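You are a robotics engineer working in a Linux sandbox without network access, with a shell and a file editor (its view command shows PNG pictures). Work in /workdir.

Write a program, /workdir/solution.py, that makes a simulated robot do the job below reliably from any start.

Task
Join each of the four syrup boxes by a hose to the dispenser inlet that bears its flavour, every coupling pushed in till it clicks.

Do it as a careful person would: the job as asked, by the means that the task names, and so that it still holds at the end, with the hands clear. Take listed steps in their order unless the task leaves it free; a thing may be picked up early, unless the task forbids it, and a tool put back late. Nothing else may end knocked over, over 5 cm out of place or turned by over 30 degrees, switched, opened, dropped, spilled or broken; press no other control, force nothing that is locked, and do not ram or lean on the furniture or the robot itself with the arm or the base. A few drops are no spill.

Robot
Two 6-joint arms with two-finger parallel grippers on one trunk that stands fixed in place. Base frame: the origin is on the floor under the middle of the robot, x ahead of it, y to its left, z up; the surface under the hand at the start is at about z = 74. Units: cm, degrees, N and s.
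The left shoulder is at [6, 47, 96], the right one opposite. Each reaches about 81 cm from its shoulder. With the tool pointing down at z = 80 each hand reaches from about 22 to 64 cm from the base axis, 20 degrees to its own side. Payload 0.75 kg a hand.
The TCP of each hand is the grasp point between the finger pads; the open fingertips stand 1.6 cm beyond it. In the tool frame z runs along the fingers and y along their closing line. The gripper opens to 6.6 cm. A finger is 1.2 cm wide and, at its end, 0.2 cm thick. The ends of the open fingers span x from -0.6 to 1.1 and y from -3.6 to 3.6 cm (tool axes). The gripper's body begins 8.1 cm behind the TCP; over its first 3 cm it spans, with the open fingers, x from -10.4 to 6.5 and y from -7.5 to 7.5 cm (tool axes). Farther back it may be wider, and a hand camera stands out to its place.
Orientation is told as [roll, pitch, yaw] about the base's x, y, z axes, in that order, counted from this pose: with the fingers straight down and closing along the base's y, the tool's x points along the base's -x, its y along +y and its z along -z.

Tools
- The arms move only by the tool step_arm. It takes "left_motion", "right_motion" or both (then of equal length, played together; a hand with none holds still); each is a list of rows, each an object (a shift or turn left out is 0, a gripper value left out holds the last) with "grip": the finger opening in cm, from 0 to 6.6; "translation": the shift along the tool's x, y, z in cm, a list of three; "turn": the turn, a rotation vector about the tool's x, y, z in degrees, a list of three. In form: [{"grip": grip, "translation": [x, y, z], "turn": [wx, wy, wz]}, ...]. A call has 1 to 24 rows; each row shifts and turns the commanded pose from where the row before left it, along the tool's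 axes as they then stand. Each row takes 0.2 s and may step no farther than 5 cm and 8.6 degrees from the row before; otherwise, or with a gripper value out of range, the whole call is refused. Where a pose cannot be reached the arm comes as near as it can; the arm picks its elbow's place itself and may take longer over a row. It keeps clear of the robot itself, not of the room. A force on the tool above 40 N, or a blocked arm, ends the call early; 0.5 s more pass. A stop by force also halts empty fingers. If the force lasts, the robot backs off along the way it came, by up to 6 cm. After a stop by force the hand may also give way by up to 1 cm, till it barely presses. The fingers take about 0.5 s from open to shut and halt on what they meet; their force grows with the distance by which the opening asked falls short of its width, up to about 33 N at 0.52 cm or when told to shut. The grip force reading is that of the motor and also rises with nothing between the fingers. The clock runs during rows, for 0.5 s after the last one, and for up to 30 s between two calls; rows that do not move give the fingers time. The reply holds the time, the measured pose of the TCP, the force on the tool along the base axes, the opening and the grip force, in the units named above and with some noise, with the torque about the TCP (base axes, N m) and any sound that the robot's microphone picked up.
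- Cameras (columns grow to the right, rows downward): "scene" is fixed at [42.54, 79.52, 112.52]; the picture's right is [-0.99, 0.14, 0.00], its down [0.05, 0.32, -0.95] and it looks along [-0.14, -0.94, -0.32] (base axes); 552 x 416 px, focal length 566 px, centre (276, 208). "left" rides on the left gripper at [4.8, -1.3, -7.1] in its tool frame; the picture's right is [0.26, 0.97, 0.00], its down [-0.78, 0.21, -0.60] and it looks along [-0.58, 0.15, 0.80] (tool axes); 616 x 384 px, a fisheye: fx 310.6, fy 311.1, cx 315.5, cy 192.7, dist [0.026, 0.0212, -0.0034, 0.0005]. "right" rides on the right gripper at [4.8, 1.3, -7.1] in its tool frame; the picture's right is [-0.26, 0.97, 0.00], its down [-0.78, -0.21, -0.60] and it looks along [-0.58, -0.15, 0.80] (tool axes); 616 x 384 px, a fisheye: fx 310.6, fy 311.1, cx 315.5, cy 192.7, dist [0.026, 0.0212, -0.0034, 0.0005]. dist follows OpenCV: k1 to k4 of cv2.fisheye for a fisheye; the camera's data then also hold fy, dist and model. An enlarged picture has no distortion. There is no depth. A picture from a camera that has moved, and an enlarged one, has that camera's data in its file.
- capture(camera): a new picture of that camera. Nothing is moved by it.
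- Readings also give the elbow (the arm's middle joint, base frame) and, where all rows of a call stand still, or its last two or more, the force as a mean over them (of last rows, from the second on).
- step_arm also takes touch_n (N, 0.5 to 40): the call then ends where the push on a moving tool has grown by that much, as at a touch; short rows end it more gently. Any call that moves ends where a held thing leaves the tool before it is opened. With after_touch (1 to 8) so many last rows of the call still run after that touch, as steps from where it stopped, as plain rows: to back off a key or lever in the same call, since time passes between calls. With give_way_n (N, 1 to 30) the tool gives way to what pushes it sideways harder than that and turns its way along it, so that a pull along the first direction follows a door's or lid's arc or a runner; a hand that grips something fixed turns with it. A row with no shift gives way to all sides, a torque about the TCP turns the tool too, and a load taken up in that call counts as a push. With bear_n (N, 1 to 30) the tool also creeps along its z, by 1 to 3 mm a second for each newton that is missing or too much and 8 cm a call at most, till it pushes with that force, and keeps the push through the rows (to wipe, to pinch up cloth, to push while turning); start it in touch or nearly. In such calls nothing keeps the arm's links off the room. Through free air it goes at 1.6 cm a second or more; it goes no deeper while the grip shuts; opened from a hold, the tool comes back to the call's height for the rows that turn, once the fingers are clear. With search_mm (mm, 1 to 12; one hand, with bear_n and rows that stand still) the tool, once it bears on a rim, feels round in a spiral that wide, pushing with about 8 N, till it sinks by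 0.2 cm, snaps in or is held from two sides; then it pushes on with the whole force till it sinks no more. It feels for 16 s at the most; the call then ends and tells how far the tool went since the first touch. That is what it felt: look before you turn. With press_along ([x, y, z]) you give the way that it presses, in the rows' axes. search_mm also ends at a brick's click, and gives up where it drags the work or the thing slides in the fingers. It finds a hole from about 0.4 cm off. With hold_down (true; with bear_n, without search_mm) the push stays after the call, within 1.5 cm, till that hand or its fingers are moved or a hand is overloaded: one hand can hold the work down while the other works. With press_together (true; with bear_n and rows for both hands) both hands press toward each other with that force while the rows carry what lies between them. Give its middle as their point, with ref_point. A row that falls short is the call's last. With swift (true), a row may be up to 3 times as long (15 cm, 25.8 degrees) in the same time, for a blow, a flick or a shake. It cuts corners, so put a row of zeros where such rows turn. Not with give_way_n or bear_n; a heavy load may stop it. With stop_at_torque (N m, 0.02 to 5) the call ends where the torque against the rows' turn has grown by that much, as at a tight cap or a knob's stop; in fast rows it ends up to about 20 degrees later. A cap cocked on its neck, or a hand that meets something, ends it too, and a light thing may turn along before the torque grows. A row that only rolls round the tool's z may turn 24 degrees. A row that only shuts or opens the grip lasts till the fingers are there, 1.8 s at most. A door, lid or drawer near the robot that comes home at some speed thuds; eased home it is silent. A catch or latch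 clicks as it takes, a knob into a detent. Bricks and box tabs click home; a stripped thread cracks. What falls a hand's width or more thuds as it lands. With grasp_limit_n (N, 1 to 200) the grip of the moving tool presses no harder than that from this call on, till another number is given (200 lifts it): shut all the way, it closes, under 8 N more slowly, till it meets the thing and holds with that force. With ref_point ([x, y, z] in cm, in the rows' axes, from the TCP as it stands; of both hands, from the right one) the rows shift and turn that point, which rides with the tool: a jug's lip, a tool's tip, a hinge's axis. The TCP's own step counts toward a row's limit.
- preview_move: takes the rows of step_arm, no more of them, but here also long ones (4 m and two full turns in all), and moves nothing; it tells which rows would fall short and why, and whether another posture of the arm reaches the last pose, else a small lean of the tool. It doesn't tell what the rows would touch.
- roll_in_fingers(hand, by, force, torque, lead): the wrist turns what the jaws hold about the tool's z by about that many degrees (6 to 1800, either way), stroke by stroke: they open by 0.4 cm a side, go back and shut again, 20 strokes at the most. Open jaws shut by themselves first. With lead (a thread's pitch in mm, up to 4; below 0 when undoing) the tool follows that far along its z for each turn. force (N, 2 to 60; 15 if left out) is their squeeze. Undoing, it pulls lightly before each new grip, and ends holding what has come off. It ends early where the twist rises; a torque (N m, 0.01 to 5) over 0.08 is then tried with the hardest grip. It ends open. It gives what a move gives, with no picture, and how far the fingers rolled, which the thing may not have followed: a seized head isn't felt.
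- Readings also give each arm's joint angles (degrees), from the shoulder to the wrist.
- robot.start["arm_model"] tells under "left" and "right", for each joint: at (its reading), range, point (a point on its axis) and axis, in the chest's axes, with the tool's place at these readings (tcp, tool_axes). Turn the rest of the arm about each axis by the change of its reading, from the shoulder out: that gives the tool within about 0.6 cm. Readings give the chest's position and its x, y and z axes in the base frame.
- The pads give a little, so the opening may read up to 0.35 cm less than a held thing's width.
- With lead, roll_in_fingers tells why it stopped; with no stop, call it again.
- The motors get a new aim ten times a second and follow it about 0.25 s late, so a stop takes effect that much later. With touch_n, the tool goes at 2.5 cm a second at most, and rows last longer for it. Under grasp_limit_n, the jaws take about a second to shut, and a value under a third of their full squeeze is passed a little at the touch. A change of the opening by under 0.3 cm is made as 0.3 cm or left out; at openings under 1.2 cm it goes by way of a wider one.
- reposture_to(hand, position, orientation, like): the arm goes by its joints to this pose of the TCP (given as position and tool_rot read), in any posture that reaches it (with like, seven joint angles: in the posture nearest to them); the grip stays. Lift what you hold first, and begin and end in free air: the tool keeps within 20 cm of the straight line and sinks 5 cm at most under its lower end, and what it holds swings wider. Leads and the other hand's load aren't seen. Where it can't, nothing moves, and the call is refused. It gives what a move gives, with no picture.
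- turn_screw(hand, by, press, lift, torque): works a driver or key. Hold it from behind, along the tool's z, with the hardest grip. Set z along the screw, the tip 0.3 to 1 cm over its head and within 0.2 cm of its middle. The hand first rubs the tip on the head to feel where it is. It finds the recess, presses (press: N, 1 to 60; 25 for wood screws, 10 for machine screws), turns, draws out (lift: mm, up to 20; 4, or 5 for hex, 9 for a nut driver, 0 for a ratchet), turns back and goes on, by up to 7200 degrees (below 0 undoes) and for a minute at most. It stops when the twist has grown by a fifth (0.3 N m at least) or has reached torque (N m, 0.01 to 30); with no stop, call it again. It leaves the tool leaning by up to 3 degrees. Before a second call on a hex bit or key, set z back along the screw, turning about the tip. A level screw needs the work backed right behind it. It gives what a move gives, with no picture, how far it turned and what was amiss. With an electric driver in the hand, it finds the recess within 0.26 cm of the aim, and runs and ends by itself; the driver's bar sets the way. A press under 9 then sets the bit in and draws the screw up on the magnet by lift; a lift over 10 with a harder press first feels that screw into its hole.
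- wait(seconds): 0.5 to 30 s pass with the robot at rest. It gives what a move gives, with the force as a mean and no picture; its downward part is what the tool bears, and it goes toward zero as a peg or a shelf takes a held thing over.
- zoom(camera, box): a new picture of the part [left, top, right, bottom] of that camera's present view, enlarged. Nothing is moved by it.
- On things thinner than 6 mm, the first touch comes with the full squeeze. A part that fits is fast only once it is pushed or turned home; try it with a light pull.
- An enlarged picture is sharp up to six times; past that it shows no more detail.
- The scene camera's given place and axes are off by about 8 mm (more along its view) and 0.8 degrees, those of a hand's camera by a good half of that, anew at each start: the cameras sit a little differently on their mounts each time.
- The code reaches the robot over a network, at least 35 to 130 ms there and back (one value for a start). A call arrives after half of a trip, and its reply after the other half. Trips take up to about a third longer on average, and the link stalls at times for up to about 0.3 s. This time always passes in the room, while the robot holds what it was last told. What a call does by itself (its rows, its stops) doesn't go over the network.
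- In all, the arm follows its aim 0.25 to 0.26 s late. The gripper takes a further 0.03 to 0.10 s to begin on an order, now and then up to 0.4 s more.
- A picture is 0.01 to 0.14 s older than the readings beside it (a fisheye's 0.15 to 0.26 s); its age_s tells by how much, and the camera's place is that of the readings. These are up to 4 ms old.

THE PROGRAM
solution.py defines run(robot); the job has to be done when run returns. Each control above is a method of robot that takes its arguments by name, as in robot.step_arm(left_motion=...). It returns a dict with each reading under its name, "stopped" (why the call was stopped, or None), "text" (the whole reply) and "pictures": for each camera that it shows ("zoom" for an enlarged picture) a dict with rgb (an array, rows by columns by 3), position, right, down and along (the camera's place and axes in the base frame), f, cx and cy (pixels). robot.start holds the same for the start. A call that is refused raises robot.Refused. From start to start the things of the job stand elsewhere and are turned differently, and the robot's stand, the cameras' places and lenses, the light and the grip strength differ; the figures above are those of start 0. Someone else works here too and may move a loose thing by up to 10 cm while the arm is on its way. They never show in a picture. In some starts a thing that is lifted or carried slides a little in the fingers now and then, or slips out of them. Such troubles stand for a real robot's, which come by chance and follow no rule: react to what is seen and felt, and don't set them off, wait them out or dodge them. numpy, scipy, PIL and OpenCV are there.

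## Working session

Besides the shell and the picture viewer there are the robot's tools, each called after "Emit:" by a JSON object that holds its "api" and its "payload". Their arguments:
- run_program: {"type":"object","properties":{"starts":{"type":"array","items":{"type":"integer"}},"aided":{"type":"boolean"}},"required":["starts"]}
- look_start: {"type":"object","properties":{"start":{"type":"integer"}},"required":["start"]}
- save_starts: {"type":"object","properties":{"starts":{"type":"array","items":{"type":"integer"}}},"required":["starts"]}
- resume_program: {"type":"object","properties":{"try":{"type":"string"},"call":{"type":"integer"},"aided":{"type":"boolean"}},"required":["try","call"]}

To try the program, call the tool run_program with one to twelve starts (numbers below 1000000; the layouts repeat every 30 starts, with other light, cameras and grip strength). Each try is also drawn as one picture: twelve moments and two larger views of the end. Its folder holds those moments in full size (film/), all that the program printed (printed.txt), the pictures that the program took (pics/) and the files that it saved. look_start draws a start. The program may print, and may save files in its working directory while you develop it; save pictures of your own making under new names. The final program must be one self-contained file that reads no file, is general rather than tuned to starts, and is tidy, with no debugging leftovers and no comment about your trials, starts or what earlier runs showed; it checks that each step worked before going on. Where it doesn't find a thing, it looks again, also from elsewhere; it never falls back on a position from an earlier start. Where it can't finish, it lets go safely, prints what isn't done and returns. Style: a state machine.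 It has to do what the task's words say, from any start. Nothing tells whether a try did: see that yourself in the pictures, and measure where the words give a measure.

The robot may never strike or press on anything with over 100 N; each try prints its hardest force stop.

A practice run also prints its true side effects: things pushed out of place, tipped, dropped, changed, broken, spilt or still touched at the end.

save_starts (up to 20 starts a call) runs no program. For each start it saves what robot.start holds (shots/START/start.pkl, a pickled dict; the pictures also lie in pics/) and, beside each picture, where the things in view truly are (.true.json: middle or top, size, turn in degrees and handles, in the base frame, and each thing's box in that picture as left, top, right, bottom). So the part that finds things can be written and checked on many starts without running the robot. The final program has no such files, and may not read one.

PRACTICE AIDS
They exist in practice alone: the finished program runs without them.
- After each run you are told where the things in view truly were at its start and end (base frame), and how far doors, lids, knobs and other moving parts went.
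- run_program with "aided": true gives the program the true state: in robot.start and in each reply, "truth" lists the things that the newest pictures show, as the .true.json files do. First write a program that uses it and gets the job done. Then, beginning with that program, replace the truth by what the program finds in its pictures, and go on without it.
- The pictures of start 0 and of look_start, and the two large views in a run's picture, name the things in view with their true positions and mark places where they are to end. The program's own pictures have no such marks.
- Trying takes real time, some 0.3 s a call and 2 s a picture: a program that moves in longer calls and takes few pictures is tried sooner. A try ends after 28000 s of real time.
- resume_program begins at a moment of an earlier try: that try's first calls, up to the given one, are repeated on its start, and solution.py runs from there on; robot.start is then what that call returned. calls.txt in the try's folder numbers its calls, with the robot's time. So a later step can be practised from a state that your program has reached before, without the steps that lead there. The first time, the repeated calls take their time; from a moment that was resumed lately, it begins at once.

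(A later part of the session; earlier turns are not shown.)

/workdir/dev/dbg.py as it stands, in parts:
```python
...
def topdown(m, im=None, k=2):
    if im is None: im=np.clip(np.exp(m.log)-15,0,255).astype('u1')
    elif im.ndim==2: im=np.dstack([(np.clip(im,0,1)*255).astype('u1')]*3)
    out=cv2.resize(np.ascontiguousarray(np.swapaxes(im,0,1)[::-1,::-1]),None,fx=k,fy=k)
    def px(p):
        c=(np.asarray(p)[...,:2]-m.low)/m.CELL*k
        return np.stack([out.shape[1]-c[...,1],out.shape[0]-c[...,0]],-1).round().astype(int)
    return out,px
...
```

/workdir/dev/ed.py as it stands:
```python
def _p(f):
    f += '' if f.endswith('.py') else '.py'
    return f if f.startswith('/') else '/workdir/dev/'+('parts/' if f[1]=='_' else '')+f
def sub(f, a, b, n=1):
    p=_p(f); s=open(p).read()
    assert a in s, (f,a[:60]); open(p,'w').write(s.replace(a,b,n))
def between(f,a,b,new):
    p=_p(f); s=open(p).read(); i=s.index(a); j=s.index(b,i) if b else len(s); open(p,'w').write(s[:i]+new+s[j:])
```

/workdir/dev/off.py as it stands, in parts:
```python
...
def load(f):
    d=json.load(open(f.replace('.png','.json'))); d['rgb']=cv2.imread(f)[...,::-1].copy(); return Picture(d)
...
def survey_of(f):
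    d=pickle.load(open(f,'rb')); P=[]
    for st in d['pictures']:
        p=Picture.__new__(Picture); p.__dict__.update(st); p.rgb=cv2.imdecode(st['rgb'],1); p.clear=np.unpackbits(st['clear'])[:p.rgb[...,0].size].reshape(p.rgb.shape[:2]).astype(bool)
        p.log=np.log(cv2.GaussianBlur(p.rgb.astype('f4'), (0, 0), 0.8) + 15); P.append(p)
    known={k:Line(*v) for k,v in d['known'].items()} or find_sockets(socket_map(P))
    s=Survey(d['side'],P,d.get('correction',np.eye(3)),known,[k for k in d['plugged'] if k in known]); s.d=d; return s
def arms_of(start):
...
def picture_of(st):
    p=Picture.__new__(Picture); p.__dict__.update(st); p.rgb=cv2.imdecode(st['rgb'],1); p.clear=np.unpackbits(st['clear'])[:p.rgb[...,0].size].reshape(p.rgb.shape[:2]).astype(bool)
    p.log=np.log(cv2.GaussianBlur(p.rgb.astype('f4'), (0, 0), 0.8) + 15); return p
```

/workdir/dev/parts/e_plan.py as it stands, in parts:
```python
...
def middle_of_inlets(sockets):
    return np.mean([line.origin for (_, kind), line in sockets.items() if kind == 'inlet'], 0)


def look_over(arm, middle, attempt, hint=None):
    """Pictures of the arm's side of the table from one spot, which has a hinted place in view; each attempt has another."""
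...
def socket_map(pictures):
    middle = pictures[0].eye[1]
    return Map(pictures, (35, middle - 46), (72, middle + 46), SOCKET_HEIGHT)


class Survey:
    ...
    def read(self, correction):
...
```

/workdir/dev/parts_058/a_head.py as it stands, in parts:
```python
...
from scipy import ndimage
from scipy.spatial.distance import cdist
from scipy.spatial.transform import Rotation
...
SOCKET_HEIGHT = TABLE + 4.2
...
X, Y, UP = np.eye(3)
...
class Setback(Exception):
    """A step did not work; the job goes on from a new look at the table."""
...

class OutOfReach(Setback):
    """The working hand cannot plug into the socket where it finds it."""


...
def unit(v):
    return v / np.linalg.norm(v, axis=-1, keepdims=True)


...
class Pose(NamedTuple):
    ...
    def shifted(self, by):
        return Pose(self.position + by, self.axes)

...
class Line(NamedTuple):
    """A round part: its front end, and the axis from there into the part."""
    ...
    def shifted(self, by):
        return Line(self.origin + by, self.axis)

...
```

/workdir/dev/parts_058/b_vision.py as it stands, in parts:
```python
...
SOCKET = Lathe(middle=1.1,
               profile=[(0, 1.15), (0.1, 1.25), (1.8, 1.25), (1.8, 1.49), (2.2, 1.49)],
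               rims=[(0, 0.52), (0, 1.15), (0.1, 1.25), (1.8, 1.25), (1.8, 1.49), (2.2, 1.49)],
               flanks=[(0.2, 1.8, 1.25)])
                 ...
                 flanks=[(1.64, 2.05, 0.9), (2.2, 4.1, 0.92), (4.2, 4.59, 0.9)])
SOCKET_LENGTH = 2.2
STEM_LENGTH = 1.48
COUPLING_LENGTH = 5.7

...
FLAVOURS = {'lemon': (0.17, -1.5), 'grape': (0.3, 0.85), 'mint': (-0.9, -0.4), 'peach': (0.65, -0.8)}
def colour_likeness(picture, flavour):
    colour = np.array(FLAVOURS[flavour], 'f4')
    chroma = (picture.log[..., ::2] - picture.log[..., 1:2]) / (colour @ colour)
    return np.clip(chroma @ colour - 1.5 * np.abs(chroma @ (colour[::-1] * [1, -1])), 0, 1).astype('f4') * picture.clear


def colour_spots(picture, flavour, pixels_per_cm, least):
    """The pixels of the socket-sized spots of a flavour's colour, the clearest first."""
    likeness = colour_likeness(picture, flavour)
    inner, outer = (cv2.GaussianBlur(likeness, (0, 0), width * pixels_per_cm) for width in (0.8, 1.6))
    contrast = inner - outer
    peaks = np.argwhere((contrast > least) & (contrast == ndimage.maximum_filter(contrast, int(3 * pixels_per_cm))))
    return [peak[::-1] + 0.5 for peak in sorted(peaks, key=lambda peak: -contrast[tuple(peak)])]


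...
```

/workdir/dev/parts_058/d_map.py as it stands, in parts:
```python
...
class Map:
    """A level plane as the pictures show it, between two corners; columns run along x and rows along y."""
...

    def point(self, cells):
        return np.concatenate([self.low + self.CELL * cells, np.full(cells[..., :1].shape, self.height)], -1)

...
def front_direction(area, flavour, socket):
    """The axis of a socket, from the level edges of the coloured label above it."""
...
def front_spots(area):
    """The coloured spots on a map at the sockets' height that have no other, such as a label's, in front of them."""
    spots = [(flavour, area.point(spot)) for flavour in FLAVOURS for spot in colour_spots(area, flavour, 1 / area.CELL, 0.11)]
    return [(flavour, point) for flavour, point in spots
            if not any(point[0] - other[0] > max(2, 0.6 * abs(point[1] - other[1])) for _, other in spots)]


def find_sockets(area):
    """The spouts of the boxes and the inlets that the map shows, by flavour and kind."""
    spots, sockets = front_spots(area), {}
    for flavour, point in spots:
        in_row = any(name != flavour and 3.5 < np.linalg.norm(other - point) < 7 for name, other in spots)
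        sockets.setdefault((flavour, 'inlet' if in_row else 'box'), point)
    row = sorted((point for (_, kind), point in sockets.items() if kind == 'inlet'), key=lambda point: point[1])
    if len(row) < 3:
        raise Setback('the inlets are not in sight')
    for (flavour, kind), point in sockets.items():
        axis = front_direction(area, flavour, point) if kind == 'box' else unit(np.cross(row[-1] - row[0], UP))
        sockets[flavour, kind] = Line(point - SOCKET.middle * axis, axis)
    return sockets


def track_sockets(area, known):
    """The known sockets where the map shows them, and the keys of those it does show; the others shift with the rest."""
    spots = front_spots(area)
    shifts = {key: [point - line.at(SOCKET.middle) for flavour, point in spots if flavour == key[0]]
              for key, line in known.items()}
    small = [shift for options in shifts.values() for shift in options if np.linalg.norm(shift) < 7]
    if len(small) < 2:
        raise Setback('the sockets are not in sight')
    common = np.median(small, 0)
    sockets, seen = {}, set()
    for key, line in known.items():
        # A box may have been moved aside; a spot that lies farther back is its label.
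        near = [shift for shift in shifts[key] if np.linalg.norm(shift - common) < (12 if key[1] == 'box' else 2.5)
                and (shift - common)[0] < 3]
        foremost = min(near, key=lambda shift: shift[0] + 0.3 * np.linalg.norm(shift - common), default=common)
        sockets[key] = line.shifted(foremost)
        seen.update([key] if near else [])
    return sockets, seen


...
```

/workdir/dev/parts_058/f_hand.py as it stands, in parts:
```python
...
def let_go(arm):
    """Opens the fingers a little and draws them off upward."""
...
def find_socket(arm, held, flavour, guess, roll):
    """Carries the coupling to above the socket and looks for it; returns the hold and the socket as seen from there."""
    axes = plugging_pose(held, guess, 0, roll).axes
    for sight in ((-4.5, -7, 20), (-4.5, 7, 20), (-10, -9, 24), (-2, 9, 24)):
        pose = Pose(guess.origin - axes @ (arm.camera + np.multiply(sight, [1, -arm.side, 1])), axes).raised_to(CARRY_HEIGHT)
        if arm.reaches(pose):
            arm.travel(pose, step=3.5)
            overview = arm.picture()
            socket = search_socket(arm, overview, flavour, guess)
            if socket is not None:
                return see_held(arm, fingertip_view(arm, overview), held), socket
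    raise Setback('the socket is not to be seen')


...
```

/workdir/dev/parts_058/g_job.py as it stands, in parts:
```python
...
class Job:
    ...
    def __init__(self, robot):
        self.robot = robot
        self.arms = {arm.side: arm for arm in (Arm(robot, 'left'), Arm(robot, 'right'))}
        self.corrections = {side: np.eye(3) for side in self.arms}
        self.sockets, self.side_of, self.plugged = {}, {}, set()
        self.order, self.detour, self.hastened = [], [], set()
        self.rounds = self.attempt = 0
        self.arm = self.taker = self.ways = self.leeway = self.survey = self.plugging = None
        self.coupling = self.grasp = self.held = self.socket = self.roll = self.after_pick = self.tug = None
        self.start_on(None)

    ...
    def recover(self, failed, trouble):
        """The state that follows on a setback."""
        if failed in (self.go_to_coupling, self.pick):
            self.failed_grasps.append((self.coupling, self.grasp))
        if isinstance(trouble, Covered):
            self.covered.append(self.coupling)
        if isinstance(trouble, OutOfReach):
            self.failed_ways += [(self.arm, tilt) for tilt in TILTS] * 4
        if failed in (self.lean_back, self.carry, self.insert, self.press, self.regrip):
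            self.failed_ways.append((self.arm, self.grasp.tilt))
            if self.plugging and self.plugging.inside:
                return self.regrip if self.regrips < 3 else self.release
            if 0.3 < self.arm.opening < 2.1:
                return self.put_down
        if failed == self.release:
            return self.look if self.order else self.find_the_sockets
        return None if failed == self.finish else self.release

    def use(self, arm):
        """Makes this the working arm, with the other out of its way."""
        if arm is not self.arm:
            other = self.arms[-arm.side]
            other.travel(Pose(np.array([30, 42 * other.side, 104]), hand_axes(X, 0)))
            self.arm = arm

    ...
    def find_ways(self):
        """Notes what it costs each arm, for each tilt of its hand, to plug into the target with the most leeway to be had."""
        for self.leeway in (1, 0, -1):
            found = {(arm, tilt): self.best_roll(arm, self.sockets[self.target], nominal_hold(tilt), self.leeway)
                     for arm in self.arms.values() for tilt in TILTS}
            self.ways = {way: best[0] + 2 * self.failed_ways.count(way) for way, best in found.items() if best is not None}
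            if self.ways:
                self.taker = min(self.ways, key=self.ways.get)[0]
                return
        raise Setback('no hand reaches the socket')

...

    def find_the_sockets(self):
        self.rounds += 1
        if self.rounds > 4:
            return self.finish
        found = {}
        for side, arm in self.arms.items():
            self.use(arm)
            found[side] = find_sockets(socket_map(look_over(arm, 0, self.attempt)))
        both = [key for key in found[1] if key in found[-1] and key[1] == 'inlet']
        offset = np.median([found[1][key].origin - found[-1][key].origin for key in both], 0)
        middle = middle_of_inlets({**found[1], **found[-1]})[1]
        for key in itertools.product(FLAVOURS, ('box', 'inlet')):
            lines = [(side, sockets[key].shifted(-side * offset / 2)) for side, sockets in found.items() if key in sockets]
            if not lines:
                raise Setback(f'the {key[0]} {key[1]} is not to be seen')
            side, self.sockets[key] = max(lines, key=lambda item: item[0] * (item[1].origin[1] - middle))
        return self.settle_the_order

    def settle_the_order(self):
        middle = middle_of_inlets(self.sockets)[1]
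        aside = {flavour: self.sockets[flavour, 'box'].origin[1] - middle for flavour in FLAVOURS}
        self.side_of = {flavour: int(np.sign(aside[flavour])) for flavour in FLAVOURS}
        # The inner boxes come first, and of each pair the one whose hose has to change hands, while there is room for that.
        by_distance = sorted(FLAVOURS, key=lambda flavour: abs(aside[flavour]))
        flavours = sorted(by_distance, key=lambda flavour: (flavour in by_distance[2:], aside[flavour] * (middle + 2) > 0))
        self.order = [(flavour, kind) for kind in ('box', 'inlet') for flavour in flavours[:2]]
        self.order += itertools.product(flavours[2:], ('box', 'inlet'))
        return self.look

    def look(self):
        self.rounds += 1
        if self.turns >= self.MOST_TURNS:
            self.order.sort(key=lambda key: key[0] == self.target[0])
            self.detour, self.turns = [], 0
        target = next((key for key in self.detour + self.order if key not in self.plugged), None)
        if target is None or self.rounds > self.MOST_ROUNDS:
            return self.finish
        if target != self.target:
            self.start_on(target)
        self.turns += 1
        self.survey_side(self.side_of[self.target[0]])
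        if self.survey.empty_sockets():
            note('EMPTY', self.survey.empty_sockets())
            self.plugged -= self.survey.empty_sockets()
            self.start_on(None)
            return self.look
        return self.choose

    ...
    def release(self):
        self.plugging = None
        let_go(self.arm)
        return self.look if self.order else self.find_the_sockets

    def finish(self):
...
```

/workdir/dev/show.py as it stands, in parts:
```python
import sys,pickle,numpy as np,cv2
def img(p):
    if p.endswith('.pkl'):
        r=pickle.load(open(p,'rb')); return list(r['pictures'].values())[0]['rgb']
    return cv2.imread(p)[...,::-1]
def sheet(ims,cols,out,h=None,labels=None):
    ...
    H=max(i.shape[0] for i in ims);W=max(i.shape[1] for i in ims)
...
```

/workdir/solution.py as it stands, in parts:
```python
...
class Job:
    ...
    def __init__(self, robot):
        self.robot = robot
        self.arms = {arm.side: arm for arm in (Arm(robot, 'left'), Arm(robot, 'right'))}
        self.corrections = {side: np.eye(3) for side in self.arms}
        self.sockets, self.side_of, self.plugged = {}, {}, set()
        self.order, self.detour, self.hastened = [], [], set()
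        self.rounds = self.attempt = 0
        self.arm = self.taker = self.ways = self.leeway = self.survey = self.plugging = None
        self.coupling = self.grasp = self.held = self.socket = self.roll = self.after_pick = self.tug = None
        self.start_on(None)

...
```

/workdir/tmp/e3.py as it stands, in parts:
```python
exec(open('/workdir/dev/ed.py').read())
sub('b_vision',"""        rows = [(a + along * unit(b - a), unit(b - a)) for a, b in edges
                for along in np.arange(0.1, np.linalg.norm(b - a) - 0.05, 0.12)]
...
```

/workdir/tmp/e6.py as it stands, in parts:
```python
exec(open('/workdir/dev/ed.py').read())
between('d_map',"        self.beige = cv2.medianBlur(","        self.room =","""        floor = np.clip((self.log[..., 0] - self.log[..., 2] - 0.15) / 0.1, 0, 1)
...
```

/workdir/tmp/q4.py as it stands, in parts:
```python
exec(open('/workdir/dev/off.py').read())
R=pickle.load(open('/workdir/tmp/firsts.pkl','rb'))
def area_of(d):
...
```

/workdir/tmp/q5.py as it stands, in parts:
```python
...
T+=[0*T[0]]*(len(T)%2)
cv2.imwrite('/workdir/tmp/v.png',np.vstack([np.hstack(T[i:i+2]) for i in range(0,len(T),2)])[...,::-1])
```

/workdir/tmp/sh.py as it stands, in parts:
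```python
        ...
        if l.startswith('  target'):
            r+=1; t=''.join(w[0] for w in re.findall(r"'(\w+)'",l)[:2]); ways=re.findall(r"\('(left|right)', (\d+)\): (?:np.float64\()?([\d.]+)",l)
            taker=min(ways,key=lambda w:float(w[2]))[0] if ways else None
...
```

```bash
cd /workdir; export OMP_NUM_THREADS=1 OPENBLAS_NUM_THREADS=1; cp -r dev/parts dev/parts_059; python3 - <<'E'
exec(open('/workdir/dev/ed.py').read())
sub('a_head','from scipy.spatial.distance import cdist','from scipy.spatial.distance import cdist, pdist')
sub('a_head','''class OutOfReach(Setback):''','''class SocketLost(Setback):
    """A socket does not seem to be where it was thought to be."""


class OutOfReach(Setback):''')
sub('b_vision','''    likeness = colour_likeness(picture, flavour)
    inner, outer''','''    # Bare cardboard is a dull peach.
    likeness = np.interp(colour_likeness(picture, flavour), [0.2 * (flavour == 'peach'), 1], [0, 1])
    inner, outer''')
sub('d_map','''    def point(self, cells):''','''    def balance_white(self):
        """Takes out the camera's colour cast, which shows on the whitest things that are not overexposed."""
        colours = self.log[self.clear & (self.log.max(2) < np.log(260))]
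        whitest = colours[colours.min(1) >= np.percentile(colours.min(1), 96)]
        self.log -= np.median(whitest - whitest[:, 1:2], 0)

    def point(self, cells):''')
between('d_map','def find_sockets(area):','def track_sockets','''def row_of_inlets(spots):
    """The inlets by flavour: the longest row of evenly spaced spots that are all of different colours."""
    def unevenness(row):
        return np.abs(np.diff([point for _, point in row], axis=0) - INLET_PITCH * Y).max()
    spots = sorted(spots, key=lambda spot: spot[1][1])
    rows = [row for count in (4, 3) for row in itertools.combinations(spots, count)
            if len(dict(row)) == count and unevenness(row) < 2]
    if not rows:
        raise Setback('the inlets are not in sight')
    row = min(rows, key=lambda row: unevenness(row) - 2 * len(row))
    axis = unit(np.cross(row[-1][1] - row[0][1], UP))
    return {flavour: Line(point - SOCKET.middle * axis, axis) for flavour, point in row}


def find_sockets(areas):
    """The inlets and the spouts of the boxes by flavour and kind, from a map of either side."""
    spots = {side: front_spots(area) for side, area in areas.items()}
    rows = {side: row_of_inlets(spots[side]) for side in areas}
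    # The two cameras disagree a little. Each counts first for what lies on its own side.
    offset = np.median([rows[1][flavour].origin - rows[-1][flavour].origin for flavour in rows[1] if flavour in rows[-1]], 0)
    inlets, spouts = {}, {flavour: [] for flavour in FLAVOURS}
    for side, row in rows.items():
        middle, shift = np.mean([line.origin[1] for line in row.values()]), -side * offset / 2
        for flavour, line in row.items():
            if flavour not in inlets or side * (line.origin[1] - middle) > 0:
                inlets[flavour] = line.shifted(shift)
        for rank, (flavour, point) in enumerate(spots[side]):
            if abs(point[1] - middle) > 2.5 * INLET_PITCH:
                axis, box_side = front_direction(areas[side], flavour, point), np.sign(point[1] - middle)
                spouts[flavour].append((rank + 50 * (box_side != side), box_side, Line(point + shift - SOCKET.middle * axis, axis)))
    # Two boxes stand on either side of the dispenser.
    choices = [(sum(ranks), lines) for choice in itertools.product(*spouts.values()) for ranks, sides, lines in [zip(*choice)]
               if sum(sides) == 0 and pdist([line.origin for line in lines]).min() > 8]
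    if len(inlets) < len(FLAVOURS) or not choices:
        raise Setback('not all sockets are in sight')
    boxes = dict(zip(FLAVOURS, min(choices, key=lambda choice: choice[0])[1]))
    return {(flavour, kind): lines[flavour] for flavour in FLAVOURS for kind, lines in (('box', boxes), ('inlet', inlets))}


''')
sub('d_map',"raise Setback('the sockets are not in sight')","raise SocketLost('the sockets are not in sight')")
sub('b_vision','SOCKET_LENGTH = 2.2\n','SOCKET_LENGTH = 2.2\nINLET_PITCH = 5\n')
sub('e_plan','''    return Map(pictures, (35, middle - 46), (72, middle + 46), SOCKET_HEIGHT)
''','''    area = Map(pictures, (35, middle - 46), (72, middle + 46), SOCKET_HEIGHT)
    area.balance_white()
    return area
''')
sub('f_hand',"raise Setback('the socket is not to be seen')","raise SocketLost('the socket is not to be seen')")
sub('g_job',"raise Setback('no hand reaches the socket')","raise SocketLost('no hand reaches the socket')")
between('g_job','    def find_the_sockets(self):','    def settle_the_order','''    def find_the_sockets(self):
        """Finds all sockets anew. If that fails, the job goes on with those found before, if any."""
        self.rounds += 1
        if self.rounds > (self.MOST_ROUNDS if self.sockets else 8):
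            return self.finish
        self.sockets_in_doubt, areas = not self.sockets, {}
        middle = middle_of_inlets(self.sockets)[1] if self.sockets else 0
        for side, arm in self.arms.items():
            self.use(arm)
            areas[side] = socket_map(look_over(arm, middle, self.attempt))
        self.sockets, self.sockets_in_doubt = find_sockets(areas), False
        return self.settle_the_order

''')
sub('g_job','''        if failed == self.release:
            return self.look if self.order else self.find_the_sockets
''','''        if failed == self.release:
            return self.look
''')
sub('g_job','''        let_go(self.arm)
        return self.look if self.order else self.find_the_sockets
''','''        let_go(self.arm)
        return self.look
''')
sub('g_job','''    def look(self):
        self.rounds += 1
''','''    def look(self):
        if self.sockets_in_doubt:
            return self.find_the_sockets
        self.rounds += 1
''')
sub('g_job','''        if isinstance(trouble, OutOfReach):''','''        if isinstance(trouble, SocketLost):
            self.sockets_in_doubt = True
        if isinstance(trouble, OutOfReach):''')
sub('g_job','''        self.rounds = self.attempt = 0
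''','''        self.rounds, self.attempt, self.sockets_in_doubt = 0, 0, True
''')
E
cat > tmp/q8.py <<'E'
exec(open('/workdir/tmp/q4.py').read().split("rows=[]")[0])
bad=0
for run,V in R.items():
    A={s:area_of(d) for s,d in V.items()}
    for a in A.values(): a.log=a.log.copy(); a.balance_white()
    try: S=find_sockets(A)
    except Setback as e: print(run,e); continue
    mid=middle_of_inlets(S); want={'lemon':(33.5,2.5),'grape':(20,-2.5),'mint':(-20,7.5),'peach':(-33.5,-7.5)}
    err={k:round(l.origin[1]-mid[1]-want[k[0]][k[1]=='inlet'],1) for k,l in S.items()}
    e={k:v for k,v in err.items() if abs(v)>(2.5 if k[1]=='box' else 0.9)}
    if e: print(run,e)
E
time python3 tmp/q8.py | sed 's/np.float64//g'
```

```text
053_start3 {('peach', 'box'): (-9.4)}
046_start15 {('peach', 'box'): (2.6)}
055_start63 {('peach', 'box'): (-11.2)}
real	0m9.695s
user	0m8.593s
sys	0m1.035s
```

```bash
cd /workdir; export OMP_NUM_THREADS=1 OPENBLAS_NUM_THREADS=1; cat > tmp/q9.py <<'E'
exec(open('/workdir/dev/off.py').read())
from multiprocessing import Pool
OLD={}; exec(''.join(open(f).read() for f in sorted(glob.glob('/workdir/dev/parts_059/*.py'))),OLD)
def one(f):
    d=pickle.load(open(f,'rb')); P=[picture_of(st) for st in d['pictures']]
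    for p in P: p.axes=p.axes@d['correction'].T
    known={k:Line(*v) for k,v in d['known'].items()}
    m=OLD['socket_map'](P); a,sa=OLD['track_sockets'](m,known); Map.balance_white(m); b,sb=track_sockets(m,known)
    own=[k for k in known if k[1]=='inlet' or d['side']*(known[k].origin[1]-middle_of_inlets(known)[1])>0]
    name=f.split('/')[-2].replace('_start','s')+':'+str(int(f[-7:-4]))
    return name,[(k,(b[k].origin-a[k].origin)[:2].round(1).tolist(),k in sa,k in sb) for k in own if np.linalg.norm(a[k].origin-b[k].origin)>1.0],len(sa&set(own)),len(sb&set(own)),[(b[k].origin-a[k].origin)[:2] for k in own if k[0]=='peach' and k in sa&sb]
fs=sorted(glob.glob('/workdir/runs/05[4-8]*/s*.pkl'))
with Pool(2) as P: Rr=P.map(one,fs,4)
print(len(Rr),'seen old/new',sum(r[2] for r in Rr),sum(r[3] for r in Rr)); D=np.array([x for r in Rr for x in r[4]]); print(np.median(D,0),np.percentile(np.abs(D),90,axis=0))
for r in Rr:
    if r[1]: print(r[0],r[1])
E
time python3 tmp/q9.py | cut -c1-200 | head -60
```

```text
528 seen old/new 3132 3151
[0. 0.] [0.2 0.2]
055s63:50 [(('peach', 'box'), [3.8, -8.0], True, True)]
055s80:3 [(('mint', 'box'), [0.4, 1.0], False, True)]
055s80:8 [(('mint', 'box'), [0.2, 1.0], False, True)]
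055s80:74 [(('mint', 'box'), [0.8, -0.8], False, True), (('mint', 'inlet'), [-0.8, -0.8], False, True)]
055s80:126 [(('mint', 'box'), [0.7, -1.1], False, True)]
055s80:147 [(('mint', 'box'), [0.1, -1.4], False, True)]
055s80:152 [(('mint', 'box'), [0.3, -1.4], False, True)]
057s75:211 [(('peach', 'inlet'), [-2.4, 0.3], False, True)]
real	0m35.687s
user	1m4.704s
sys	0m4.698s
```

```bash
cd /workdir; export OMP_NUM_THREADS=1 OPENBLAS_NUM_THREADS=1; cat > tmp/q10.py <<'E'
exec(open('/workdir/dev/off.py').read())
T=[]
for f in sorted(glob.glob('/workdir/runs/055_start63/s*.pkl')):
    d=pickle.load(open(f,'rb'))
    if d['side']>0: continue
    P=[picture_of(st) for st in d['pictures']]
    for p in P: p.axes=p.axes@d['correction'].T
    m=socket_map(P); im,px=topdown(m,k=1.6)
    for fl,p in front_spots(m): cv2.circle(im,px(p),7,(255,0,0),1)
    cv2.circle(im,px(d['known']['peach','box'][0]),3,(0,255,255),-1)
    cv2.putText(im,f[-8:]+str(d['target']),(5,280),0,.5,(255,255,0),1); T.append(im[100:])
T=T[:8]; T+=[0*T[0]]*(len(T)%2)
cv2.imwrite('/workdir/tmp/v.png',np.vstack([np.hstack(T[i:i+2]) for i in range(0,len(T),2)])[...,::-1])
E
python3 tmp/q10.py
```

```text
(no output)
```

View /workdir/tmp/v.png

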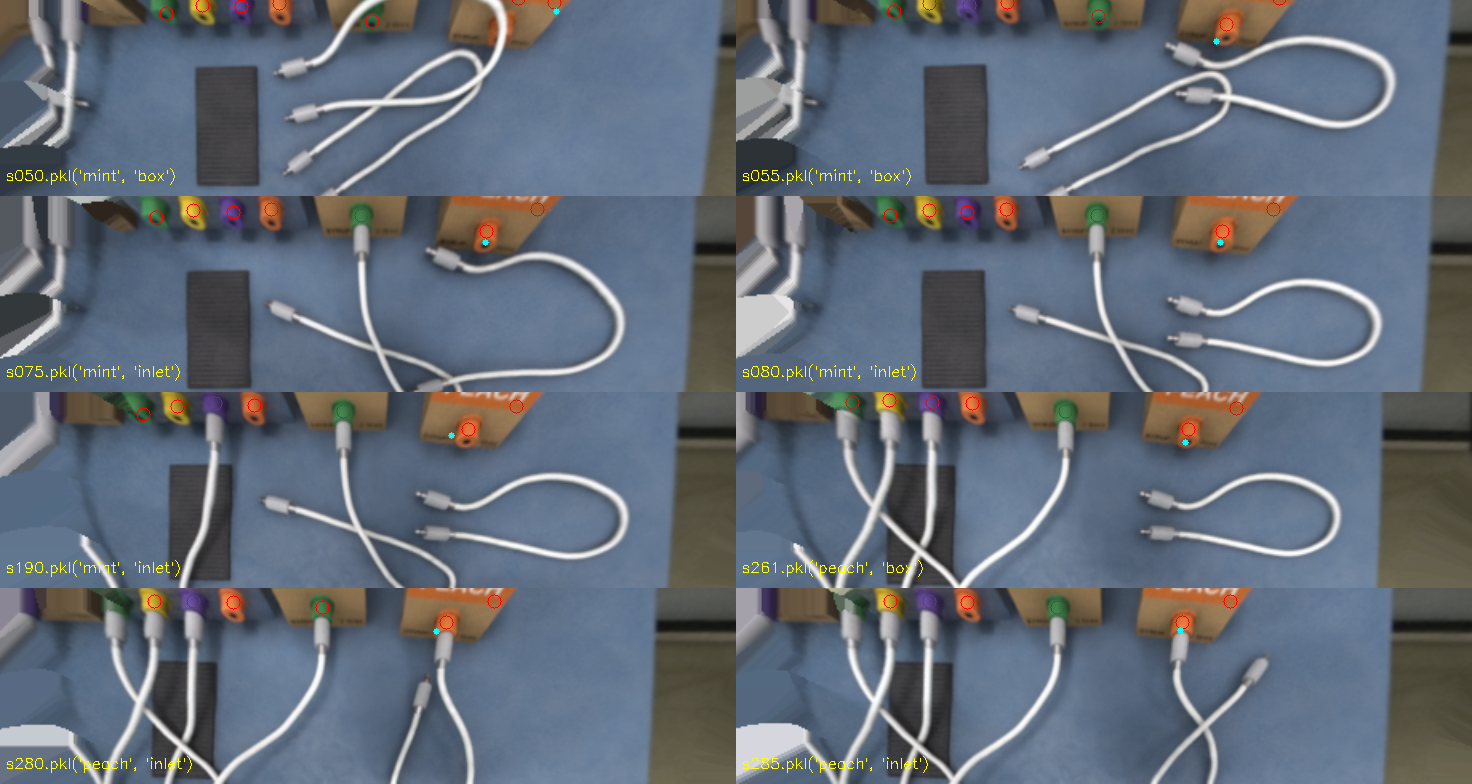

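```bash
cd /workdir; export OMP_NUM_THREADS=1 OPENBLAS_NUM_THREADS=1; python3 - <<'E'
exec(open('/workdir/dev/ed.py').read())
sub('d_map','''        foremost = min(near, key=lambda shift: shift[0] + 0.3 * np.linalg.norm(shift - common), default=common)
        sockets[key] = line.shifted(foremost)
''','''        costs = [shift[0] + 0.3 * np.linalg.norm(shift - common) + 1.5 * rank for rank, shift in enumerate(near)]
        sockets[key] = line.shifted(near[np.argmin(costs)] if near else common)
''')
sub('d_map','''                spouts[flavour].append((rank + 50 * (box_side != side), box_side, Line(point + shift - SOCKET.middle * axis, axis)))
''','''                spout = Line(point + shift - SOCKET.middle * axis, axis)
                spouts[flavour].append((rank + 50 * (box_side != side), box_side, spout))
''')
sub('off',' or find_sockets(socket_map(P))','')
E
python3 tmp/q9.py | cut -c1-200 | head; python3 dev/final.py; dev/build.sh dev/dbg.py; sed -n '/    def recover/,/    def use/p;/# ---- states/,/    def choose/p' dev/parts/g_job.py
```

```text
528 seen old/new 3132 3151
[0. 0.] [0.2 0.2]
055s63:50 [(('peach', 'box'), [3.8, -8.0], True, True)]
055s80:3 [(('mint', 'box'), [0.4, 1.0], False, True)]
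055s80:8 [(('mint', 'box'), [0.2, 1.0], False, True)]
055s80:74 [(('mint', 'box'), [0.8, -0.8], False, True), (('mint', 'inlet'), [-0.8, -0.8], False, True)]
055s80:126 [(('mint', 'box'), [0.7, -1.1], False, True)]
055s80:147 [(('mint', 'box'), [0.1, -1.4], False, True)]
055s80:152 [(('mint', 'box'), [0.3, -1.4], False, True)]
057s75:211 [(('peach', 'inlet'), [-2.4, 0.3], False, True)]
unused arg outline eye
undefined set() | unused globals []
2199 lines; long: []
    def recover(self, failed, trouble):
        """The state that follows on a setback."""
        if failed in (self.go_to_coupling, self.pick):
            self.failed_grasps.append((self.coupling, self.grasp))
        if isinstance(trouble, Covered):
            self.covered.append(self.coupling)
        if isinstance(trouble, SocketLost):
            self.sockets_in_doubt = True
        if isinstance(trouble, OutOfReach):
            self.failed_ways += [(self.arm, tilt) for tilt in TILTS] * 4
        if failed in (self.lean_back, self.carry, self.insert, self.press, self.regrip):
            self.failed_ways.append((self.arm, self.grasp.tilt))
            if self.plugging and self.plugging.inside:
                return self.regrip if self.regrips < 3 else self.release
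            if 0.3 < self.arm.opening < 2.1:
                return self.put_down
        if failed == self.release:
            return self.look
        return None if failed == self.finish else self.release

    def use(self, arm):
    # ---- states

    def find_the_sockets(self):
        """Finds all sockets anew. If that fails, the job goes on with those found before, if any."""
        self.rounds += 1
        if self.rounds > (self.MOST_ROUNDS if self.sockets else 8):
            return self.finish
        self.sockets_in_doubt, areas = not self.sockets, {}
        middle = middle_of_inlets(self.sockets)[1] if self.sockets else 0
        for side, arm in self.arms.items():
            self.use(arm)
            areas[side] = socket_map(look_over(arm, middle, self.attempt))
        self.sockets, self.sockets_in_doubt = find_sockets(areas), False
        return self.settle_the_order

    def settle_the_order(self):
        middle = middle_of_inlets(self.sockets)[1]
        aside = {flavour: self.sockets[flavour, 'box'].origin[1] - middle for flavour in FLAVOURS}
        self.side_of = {flavour: int(np.sign(aside[flavour])) for flavour in FLAVOURS}
        # The inner boxes come first, and of each pair the one whose hose has to change hands, while there is room for that.
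        by_distance = sorted(FLAVOURS, key=lambda flavour: abs(aside[flavour]))
        flavours = sorted(by_distance, key=lambda flavour: (flavour in by_distance[2:], aside[flavour] * (middle + 2) > 0))
        self.order = [(flavour, kind) for kind in ('box', 'inlet') for flavour in flavours[:2]]
        self.order += itertools.product(flavours[2:], ('box', 'inlet'))
        return self.look

    def look(self):
        if self.sockets_in_doubt:
            return self.find_the_sockets
        self.rounds += 1
        if self.turns >= self.MOST_TURNS:
            self.order.sort(key=lambda key: key[0] == self.target[0])
            self.detour, self.turns = [], 0
        target = next((key for key in self.detour + self.order if key not in self.plugged), None)
        if target is None or self.rounds > self.MOST_ROUNDS:
            return self.finish
        if target != self.target:
            self.start_on(target)
        self.turns += 1
        self.survey_side(self.side_of[self.target[0]])
        if self.survey.empty_sockets():
            note('EMPTY', self.survey.empty_sockets())
            self.plugged -= self.survey.empty_sockets()
            self.start_on(None)
            return self.look
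        return self.choose

    def choose(self):
```

Emit:
{"api": "run_program", "payload": {"starts": [109,63,80,70], "aided": true}}

```text
start 109: the program ran to its end; ended at 1185 s after 897 calls; force stops 0; side effects: none; picture: runs/062_start109/film.png
truly, at the start (base frame, cm): syrup hose middle [31.4, 28.3, 74.5]; hose coupling middle [24.3, 13.8, 74.9], turned 162.0 degrees; hose coupling middle [30.5, 12.1, 74.9], turned 166.0 degrees; syrup hose middle [39.8, 26.4, 74.7]; hose coupling middle [36.4, 10.6, 74.9], turned -3.0 degrees; hose coupling middle [42.3, 10.5, 74.9], turned -3.0 degrees; syrup hose middle [25.0, -27.5, 74.5]; hose coupling middle [20.9, -11.9, 74.9], turned -177.0 degrees; hose coupling middle [27.2, -11.6, 74.9], turned -179.0 degrees; syrup hose middle [40.9, -29.6, 74.5]; hose coupling middle [34.1, -15.7, 74.9], turned -156.0 degrees; hose coupling middle [39.9, -13.1, 74.9], turned -158.0 degrees; mint syrup box middle [57.9, -20.0, 79.7], turned -90.0 degrees; peach syrup box middle [55.0, -33.5, 79.7], turned -87.0 degrees; drip mat middle [35.1, 1.3, 74.2], turned -90.0 degrees; syrup dispenser middle [57.9, 0.0, 89.0], turned -90.0 degrees
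truly, at the end (base frame, cm): syrup hose middle [32.0, 8.9, 76.3]; hose coupling middle [45.0, 20.0, 78.2], turned -144.0 degrees; hose coupling middle [44.9, -2.4, 78.2], turned 91.0 degrees; syrup hose middle [31.1, 16.5, 77.3]; hose coupling middle [43.5, 32.2, 78.2], turned -75.0 degrees; hose coupling middle [44.8, 2.5, 78.2], turned 98.0 degrees; syrup hose middle [33.1, -6.2, 76.0]; hose coupling middle [44.9, -19.9, 78.2], turned -90.0 degrees; hose coupling middle [44.9, 7.5, 78.2], turned 74.0 degrees; syrup hose middle [29.8, -19.6, 76.2]; hose coupling middle [44.9, -7.5, 78.2], turned 88.0 degrees; hose coupling middle [43.2, -34.1, 78.2], turned 81.0 degrees; lemon syrup box middle [56.0, 36.0, 79.7], turned -73.0 degrees; peach syrup box middle [56.3, -33.4, 79.7], turned -87.0 degrees; mint syrup box middle [57.9, -20.0, 79.7], turned -90.0 degrees; grape syrup box middle [58.0, 20.0, 79.7], turned -90.0 degrees
rounds 16 setbacks 0 plugged 8

start 63: the program ran to its end; ended at 1601 s after 1202 calls; force stops 0; side effects: none; picture: runs/062_start63/film.png
truly, at the start (base frame, cm): syrup hose middle [31.1, 27.1, 75.0]; hose coupling middle [29.2, 11.9, 75.0], turned -171.0 degrees; hose coupling middle [35.4, 11.8, 74.9], turned -166.0 degrees; syrup hose middle [38.1, 25.9, 75.4]; hose coupling middle [49.8, 15.9, 74.9], turned 44.0 degrees; hose coupling middle [53.1, 20.9, 75.0], turned 53.0 degrees; syrup hose middle [46.1, -28.8, 74.5]; hose coupling middle [33.9, -18.2, 74.9], turned -144.0 degrees; hose coupling middle [39.0, -14.3, 74.9], turned -143.0 degrees; syrup hose middle [52.0, -28.3, 77.9]; hose coupling middle [45.8, -14.8, 74.9], turned 15.0 degrees; hose coupling middle [52.0, -13.1, 74.9],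 turned 13.0 degrees; drip mat middle [44.1, -3.4, 74.2], turned -88.0 degrees; mint syrup box middle [67.1, -23.7, 79.7], turned -89.0 degrees; syrup dispenser middle [67.9, -5.0, 89.0], turned -90.0 degrees; peach syrup box middle [65.3, -40.5, 79.7], turned -96.0 degrees
truly, at the end (base frame, cm): syrup hose middle [39.9, 4.7, 76.4]; hose coupling middle [53.2, 14.2, 78.2], turned -84.0 degrees; hose coupling middle [54.9, -7.5, 78.2], turned 86.0 degrees; syrup hose middle [40.1, 10.7, 76.6]; hose coupling middle [52.8, 28.5, 78.2], turned 106.0 degrees; hose coupling middle [54.9, -2.5, 78.2], turned -8.0 degrees; syrup hose middle [41.0, -10.7, 77.6]; hose coupling middle [54.1, -23.9, 78.2], turned 87.0 degrees; hose coupling middle [54.8, 2.5, 78.2], turned 91.0 degrees; syrup hose middle [40.7, -25.8, 78.7]; hose coupling middle [52.3, -39.2, 78.2], turned 79.0 degrees; hose coupling middle [54.8, -12.5, 78.2], turned 91.0 degrees; peach syrup box middle [65.3, -40.5, 79.7], turned -96.0 degrees; lemon syrup box middle [65.1, 32.6, 79.7], turned -72.0 degrees
rounds 23 setbacks 3 plugged 8

start 80: the program ran to its end; ended at 1587 s after 1258 calls; force stops 0; side effects: none; picture: runs/062_start80/film.png
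truly, at the start (base frame, cm): syrup hose middle [29.5, 35.6, 75.0]; hose coupling middle [28.2, 20.6, 74.9], turned 3.0 degrees; hose coupling middle [32.1, 19.2, 75.0], turned -35.0 degrees; syrup hose middle [31.6, 34.0, 74.7]; hose coupling middle [38.7, 20.2, 74.9], turned 39.0 degrees; hose coupling middle [42.3, 22.0, 74.9], turned 31.0 degrees; syrup hose middle [33.2, -26.1, 74.5]; hose coupling middle [29.3, -10.5, 74.9], turned -178.0 degrees; hose coupling middle [35.7, -10.2, 74.9], turned -179.0 degrees; syrup hose middle [44.8, -22.0, 74.5]; hose coupling middle [41.1, -6.3, 74.9], turned -179.0 degrees; hose coupling middle [47.5, -6.1, 74.9], turned -180.0 degrees; drip mat middle [38.5, 4.7, 74.2], turned -82.0 degrees; grape syrup box middle [61.5, 25.0, 79.7], turned -93.0 degrees; mint syrup box middle [62.9, -15.0, 79.7], turned -90.0 degrees; lemon syrup box middle [61.7, 42.0, 79.7], turned -75.0 degrees
truly, at the end (base frame, cm): syrup hose middle [36.1, 13.8, 76.5]; hose coupling middle [47.2, 26.5, 78.1], turned -117.0 degrees; hose coupling middle [50.0, 2.5, 78.2], turned 90.0 degrees; syrup hose middle [35.8, 22.1, 76.3]; hose coupling middle [49.9, 7.5, 78.2], turned 89.0 degrees; hose coupling middle [49.2, 38.7, 78.2], turned -93.0 degrees; syrup hose middle [37.0, -0.8, 77.1]; hose coupling middle [49.8, -15.0, 78.2], turned -75.0 degrees; hose coupling middle [49.9, 12.5, 78.2], turned 89.0 degrees; syrup hose middle [36.9, -14.3, 76.5]; hose coupling middle [48.7, -28.2, 78.2], turned 73.0 degrees; hose coupling middle [49.9, -2.6, 78.2], turned 91.0 degrees; lemon syrup box middle [61.8, 42.0, 79.7], turned -75.0 degrees; peach syrup box middle [61.3, -31.4, 79.7], turned -104.0 degrees; grape syrup box middle [60.2, 25.5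, 79.7], turned -95.0 degrees
rounds 25 setbacks 3 plugged 8

start 70: the program ran to its end; ended at 1051 s after 859 calls; force stops 0; side effects: none; picture: runs/062_start70/film.png
truly, at the start (base frame, cm): syrup hose middle [23.5, 16.7, 74.5]; hose coupling middle [21.3, 0.8, 74.9], turned -178.0 degrees; hose coupling middle [27.6, 1.1, 74.9], turned -180.0 degrees; syrup hose middle [37.2, 19.4, 74.5]; hose coupling middle [34.0, 3.6, 74.9], turned 179.0 degrees; hose coupling middle [40.4, 3.6, 74.9], turned 177.0 degrees; syrup hose middle [25.1, -42.8, 74.7]; hose coupling middle [22.8, -26.5, 74.9], turned -2.0 degrees; hose coupling middle [29.4, -27.7, 74.9], turned -1.0 degrees; syrup hose middle [32.8, -36.8, 74.7]; hose coupling middle [33.5, -21.0, 74.9], turned -18.0 degrees; hose coupling middle [39.9, -21.9, 74.9], turned 164.0 degrees; mint syrup box middle [57.9, -30.0, 79.7], turned -90.0 degrees; peach syrup box middle [57.9, -43.5, 79.7], turned -90.0 degrees; drip mat middle [35.6, -10.0, 74.2], turned -91.0 degrees; grape syrup box middle [56.7, 10.2, 79.7], turned -91.0 degrees
truly, at the end (base frame, cm): syrup hose middle [31.6, -1.3, 75.9]; hose coupling middle [43.8, 10.5, 78.2], turned -93.0 degrees; hose coupling middle [45.0, -12.5, 78.2], turned 139.0 degrees; syrup hose middle [30.8, 7.4, 77.5]; hose coupling middle [42.5, 23.6, 78.2], turned 92.0 degrees; hose coupling middle [44.9, -7.5, 78.2], turned 91.0 degrees; syrup hose middle [30.4, -30.5, 76.2]; hose coupling middle [44.8, -17.5, 78.2], turned 75.0 degrees; hose coupling middle [44.8, -43.5, 78.2], turned -88.0 degrees; syrup hose middle [30.7, -16.2, 75.9]; hose coupling middle [45.0, -2.5, 78.2], turned -88.0 degrees; hose coupling middle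 [44.8, -30.0, 78.2], turned 71.0 degrees; peach syrup box middle [57.9, -43.5, 79.7], turned -90.0 degrees; mint syrup box middle [57.9, -30.0, 79.7], turned -90.0 degrees; lemon syrup box middle [55.6, 23.7, 79.7], turned -90.0 degrees; drip mat middle [36.0, -10.2, 74.2], turned -91.0 degrees
rounds 16 setbacks 0 plugged 8
```

```bash
cd /workdir; python3 dev/sum.py 062 | cut -c1-700; python3 - <<'E'
exec(open('/workdir/dev/ed.py').read())
sub('g_job','''        self.arm = self.taker = self.ways = self.leeway = self.survey = self.plugging = None
''','''        self.arm = self.taker = self.arms[-1]
        self.ways = self.leeway = self.survey = self.plugging = None
''')
E
python3 dev/final.py; cp solution.py dev/final_063.py; cp -r dev/parts dev/parts_063
```

```text
== 062_start109
 | mb m15 R TUG#3 | mb m16 R pivot OK | gb m5 L TUG#31 | gb m14 L OK | mi m25 R OK | gi m26 L TUG#86 | gi m23 L pivot OK | pb m4 R OK(20,20) | pi m17 R OK | lb m10 L TUG#152 | lb m33 L OK | li m2 L TUG#179 | li m42 L OK || PAIRS ['grb gri', 'leb lei', 'mib mii', 'peb pei'] #207
== 062_start63
 | gb m4 L TUG#3 | gb m4 L OK | gi m18 L TUG#26 | mb m3 R TUG#32 | mb m7 R OK | mi m30 R TUG#61 | gi m6 L TUG#67 !!draw_free hose caught #71 | gi m10 L TUG#72 | gi m34 R OK | mi m27 R OK | lb m4 L OK | li m32 L TUG#143 | li m9 R p3.9 !!go_to_coupling coupling does not lie open wh #152 | li m7 L TUG#153 | li m26 R !!carry coupling cannot plugged in as it lies  #165 | li m43 R OK | pb m5 R OK | pi m4 R TUG#207 | pi m18 R OK || PAIRS ['grb gri', 'leb lei', 'mib mii', 'peb pei'] #233
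== 062_start70
 | gb m14 L TUG#3 | gb m16 L pivot OK | mb m2 R TUG#30 | mb m1 R OK | mi m12 R TUG#55 | mi m20 R TUG#60 | gi m25 R pivot OK | mi m15 R TUG#85 | mi m31 R OK | lb m0 L OK | li m6 L p3.9 OK | pb m4 R OK | pi m27 R OK || PAIRS ['grb gri', 'leb lei', 'mib mii', 'peb pei'] #199
== 062_start80
 | mb m4 R TUG#3 | mb m8 R OK | gb m4 L TUG#26 | gb m4 L TUG#31 | gb m10 L TUG#36 | gb m7 L OK | gi m2 L TUG#65 ? !!draw_free hose caught #69 | gi m4 L TUG#70 | mi m19 R shift | mi m24 L OK | gi m19 L !!pick coupling does not lie open where it was #106 | gi m18 L TUG#107 | gi m25 L p3.9 !!go_to_coupling coupling does not lie open wh #116 | gi m22 L OK | pb m5 R OK | pi m3 R TUG#158 | pi m28 R OK | lb m4 L OK | li m30 L TUG#202 | li m4 L TUG#207 | li m6 L TUG#212 | li m30 L OK || PAIRS ['grb gri', 'leb lei', 'mib mii', 'peb pei'] #239
unused arg outline eye
undefined set() | unused globals []
2200 lines; long: []
```

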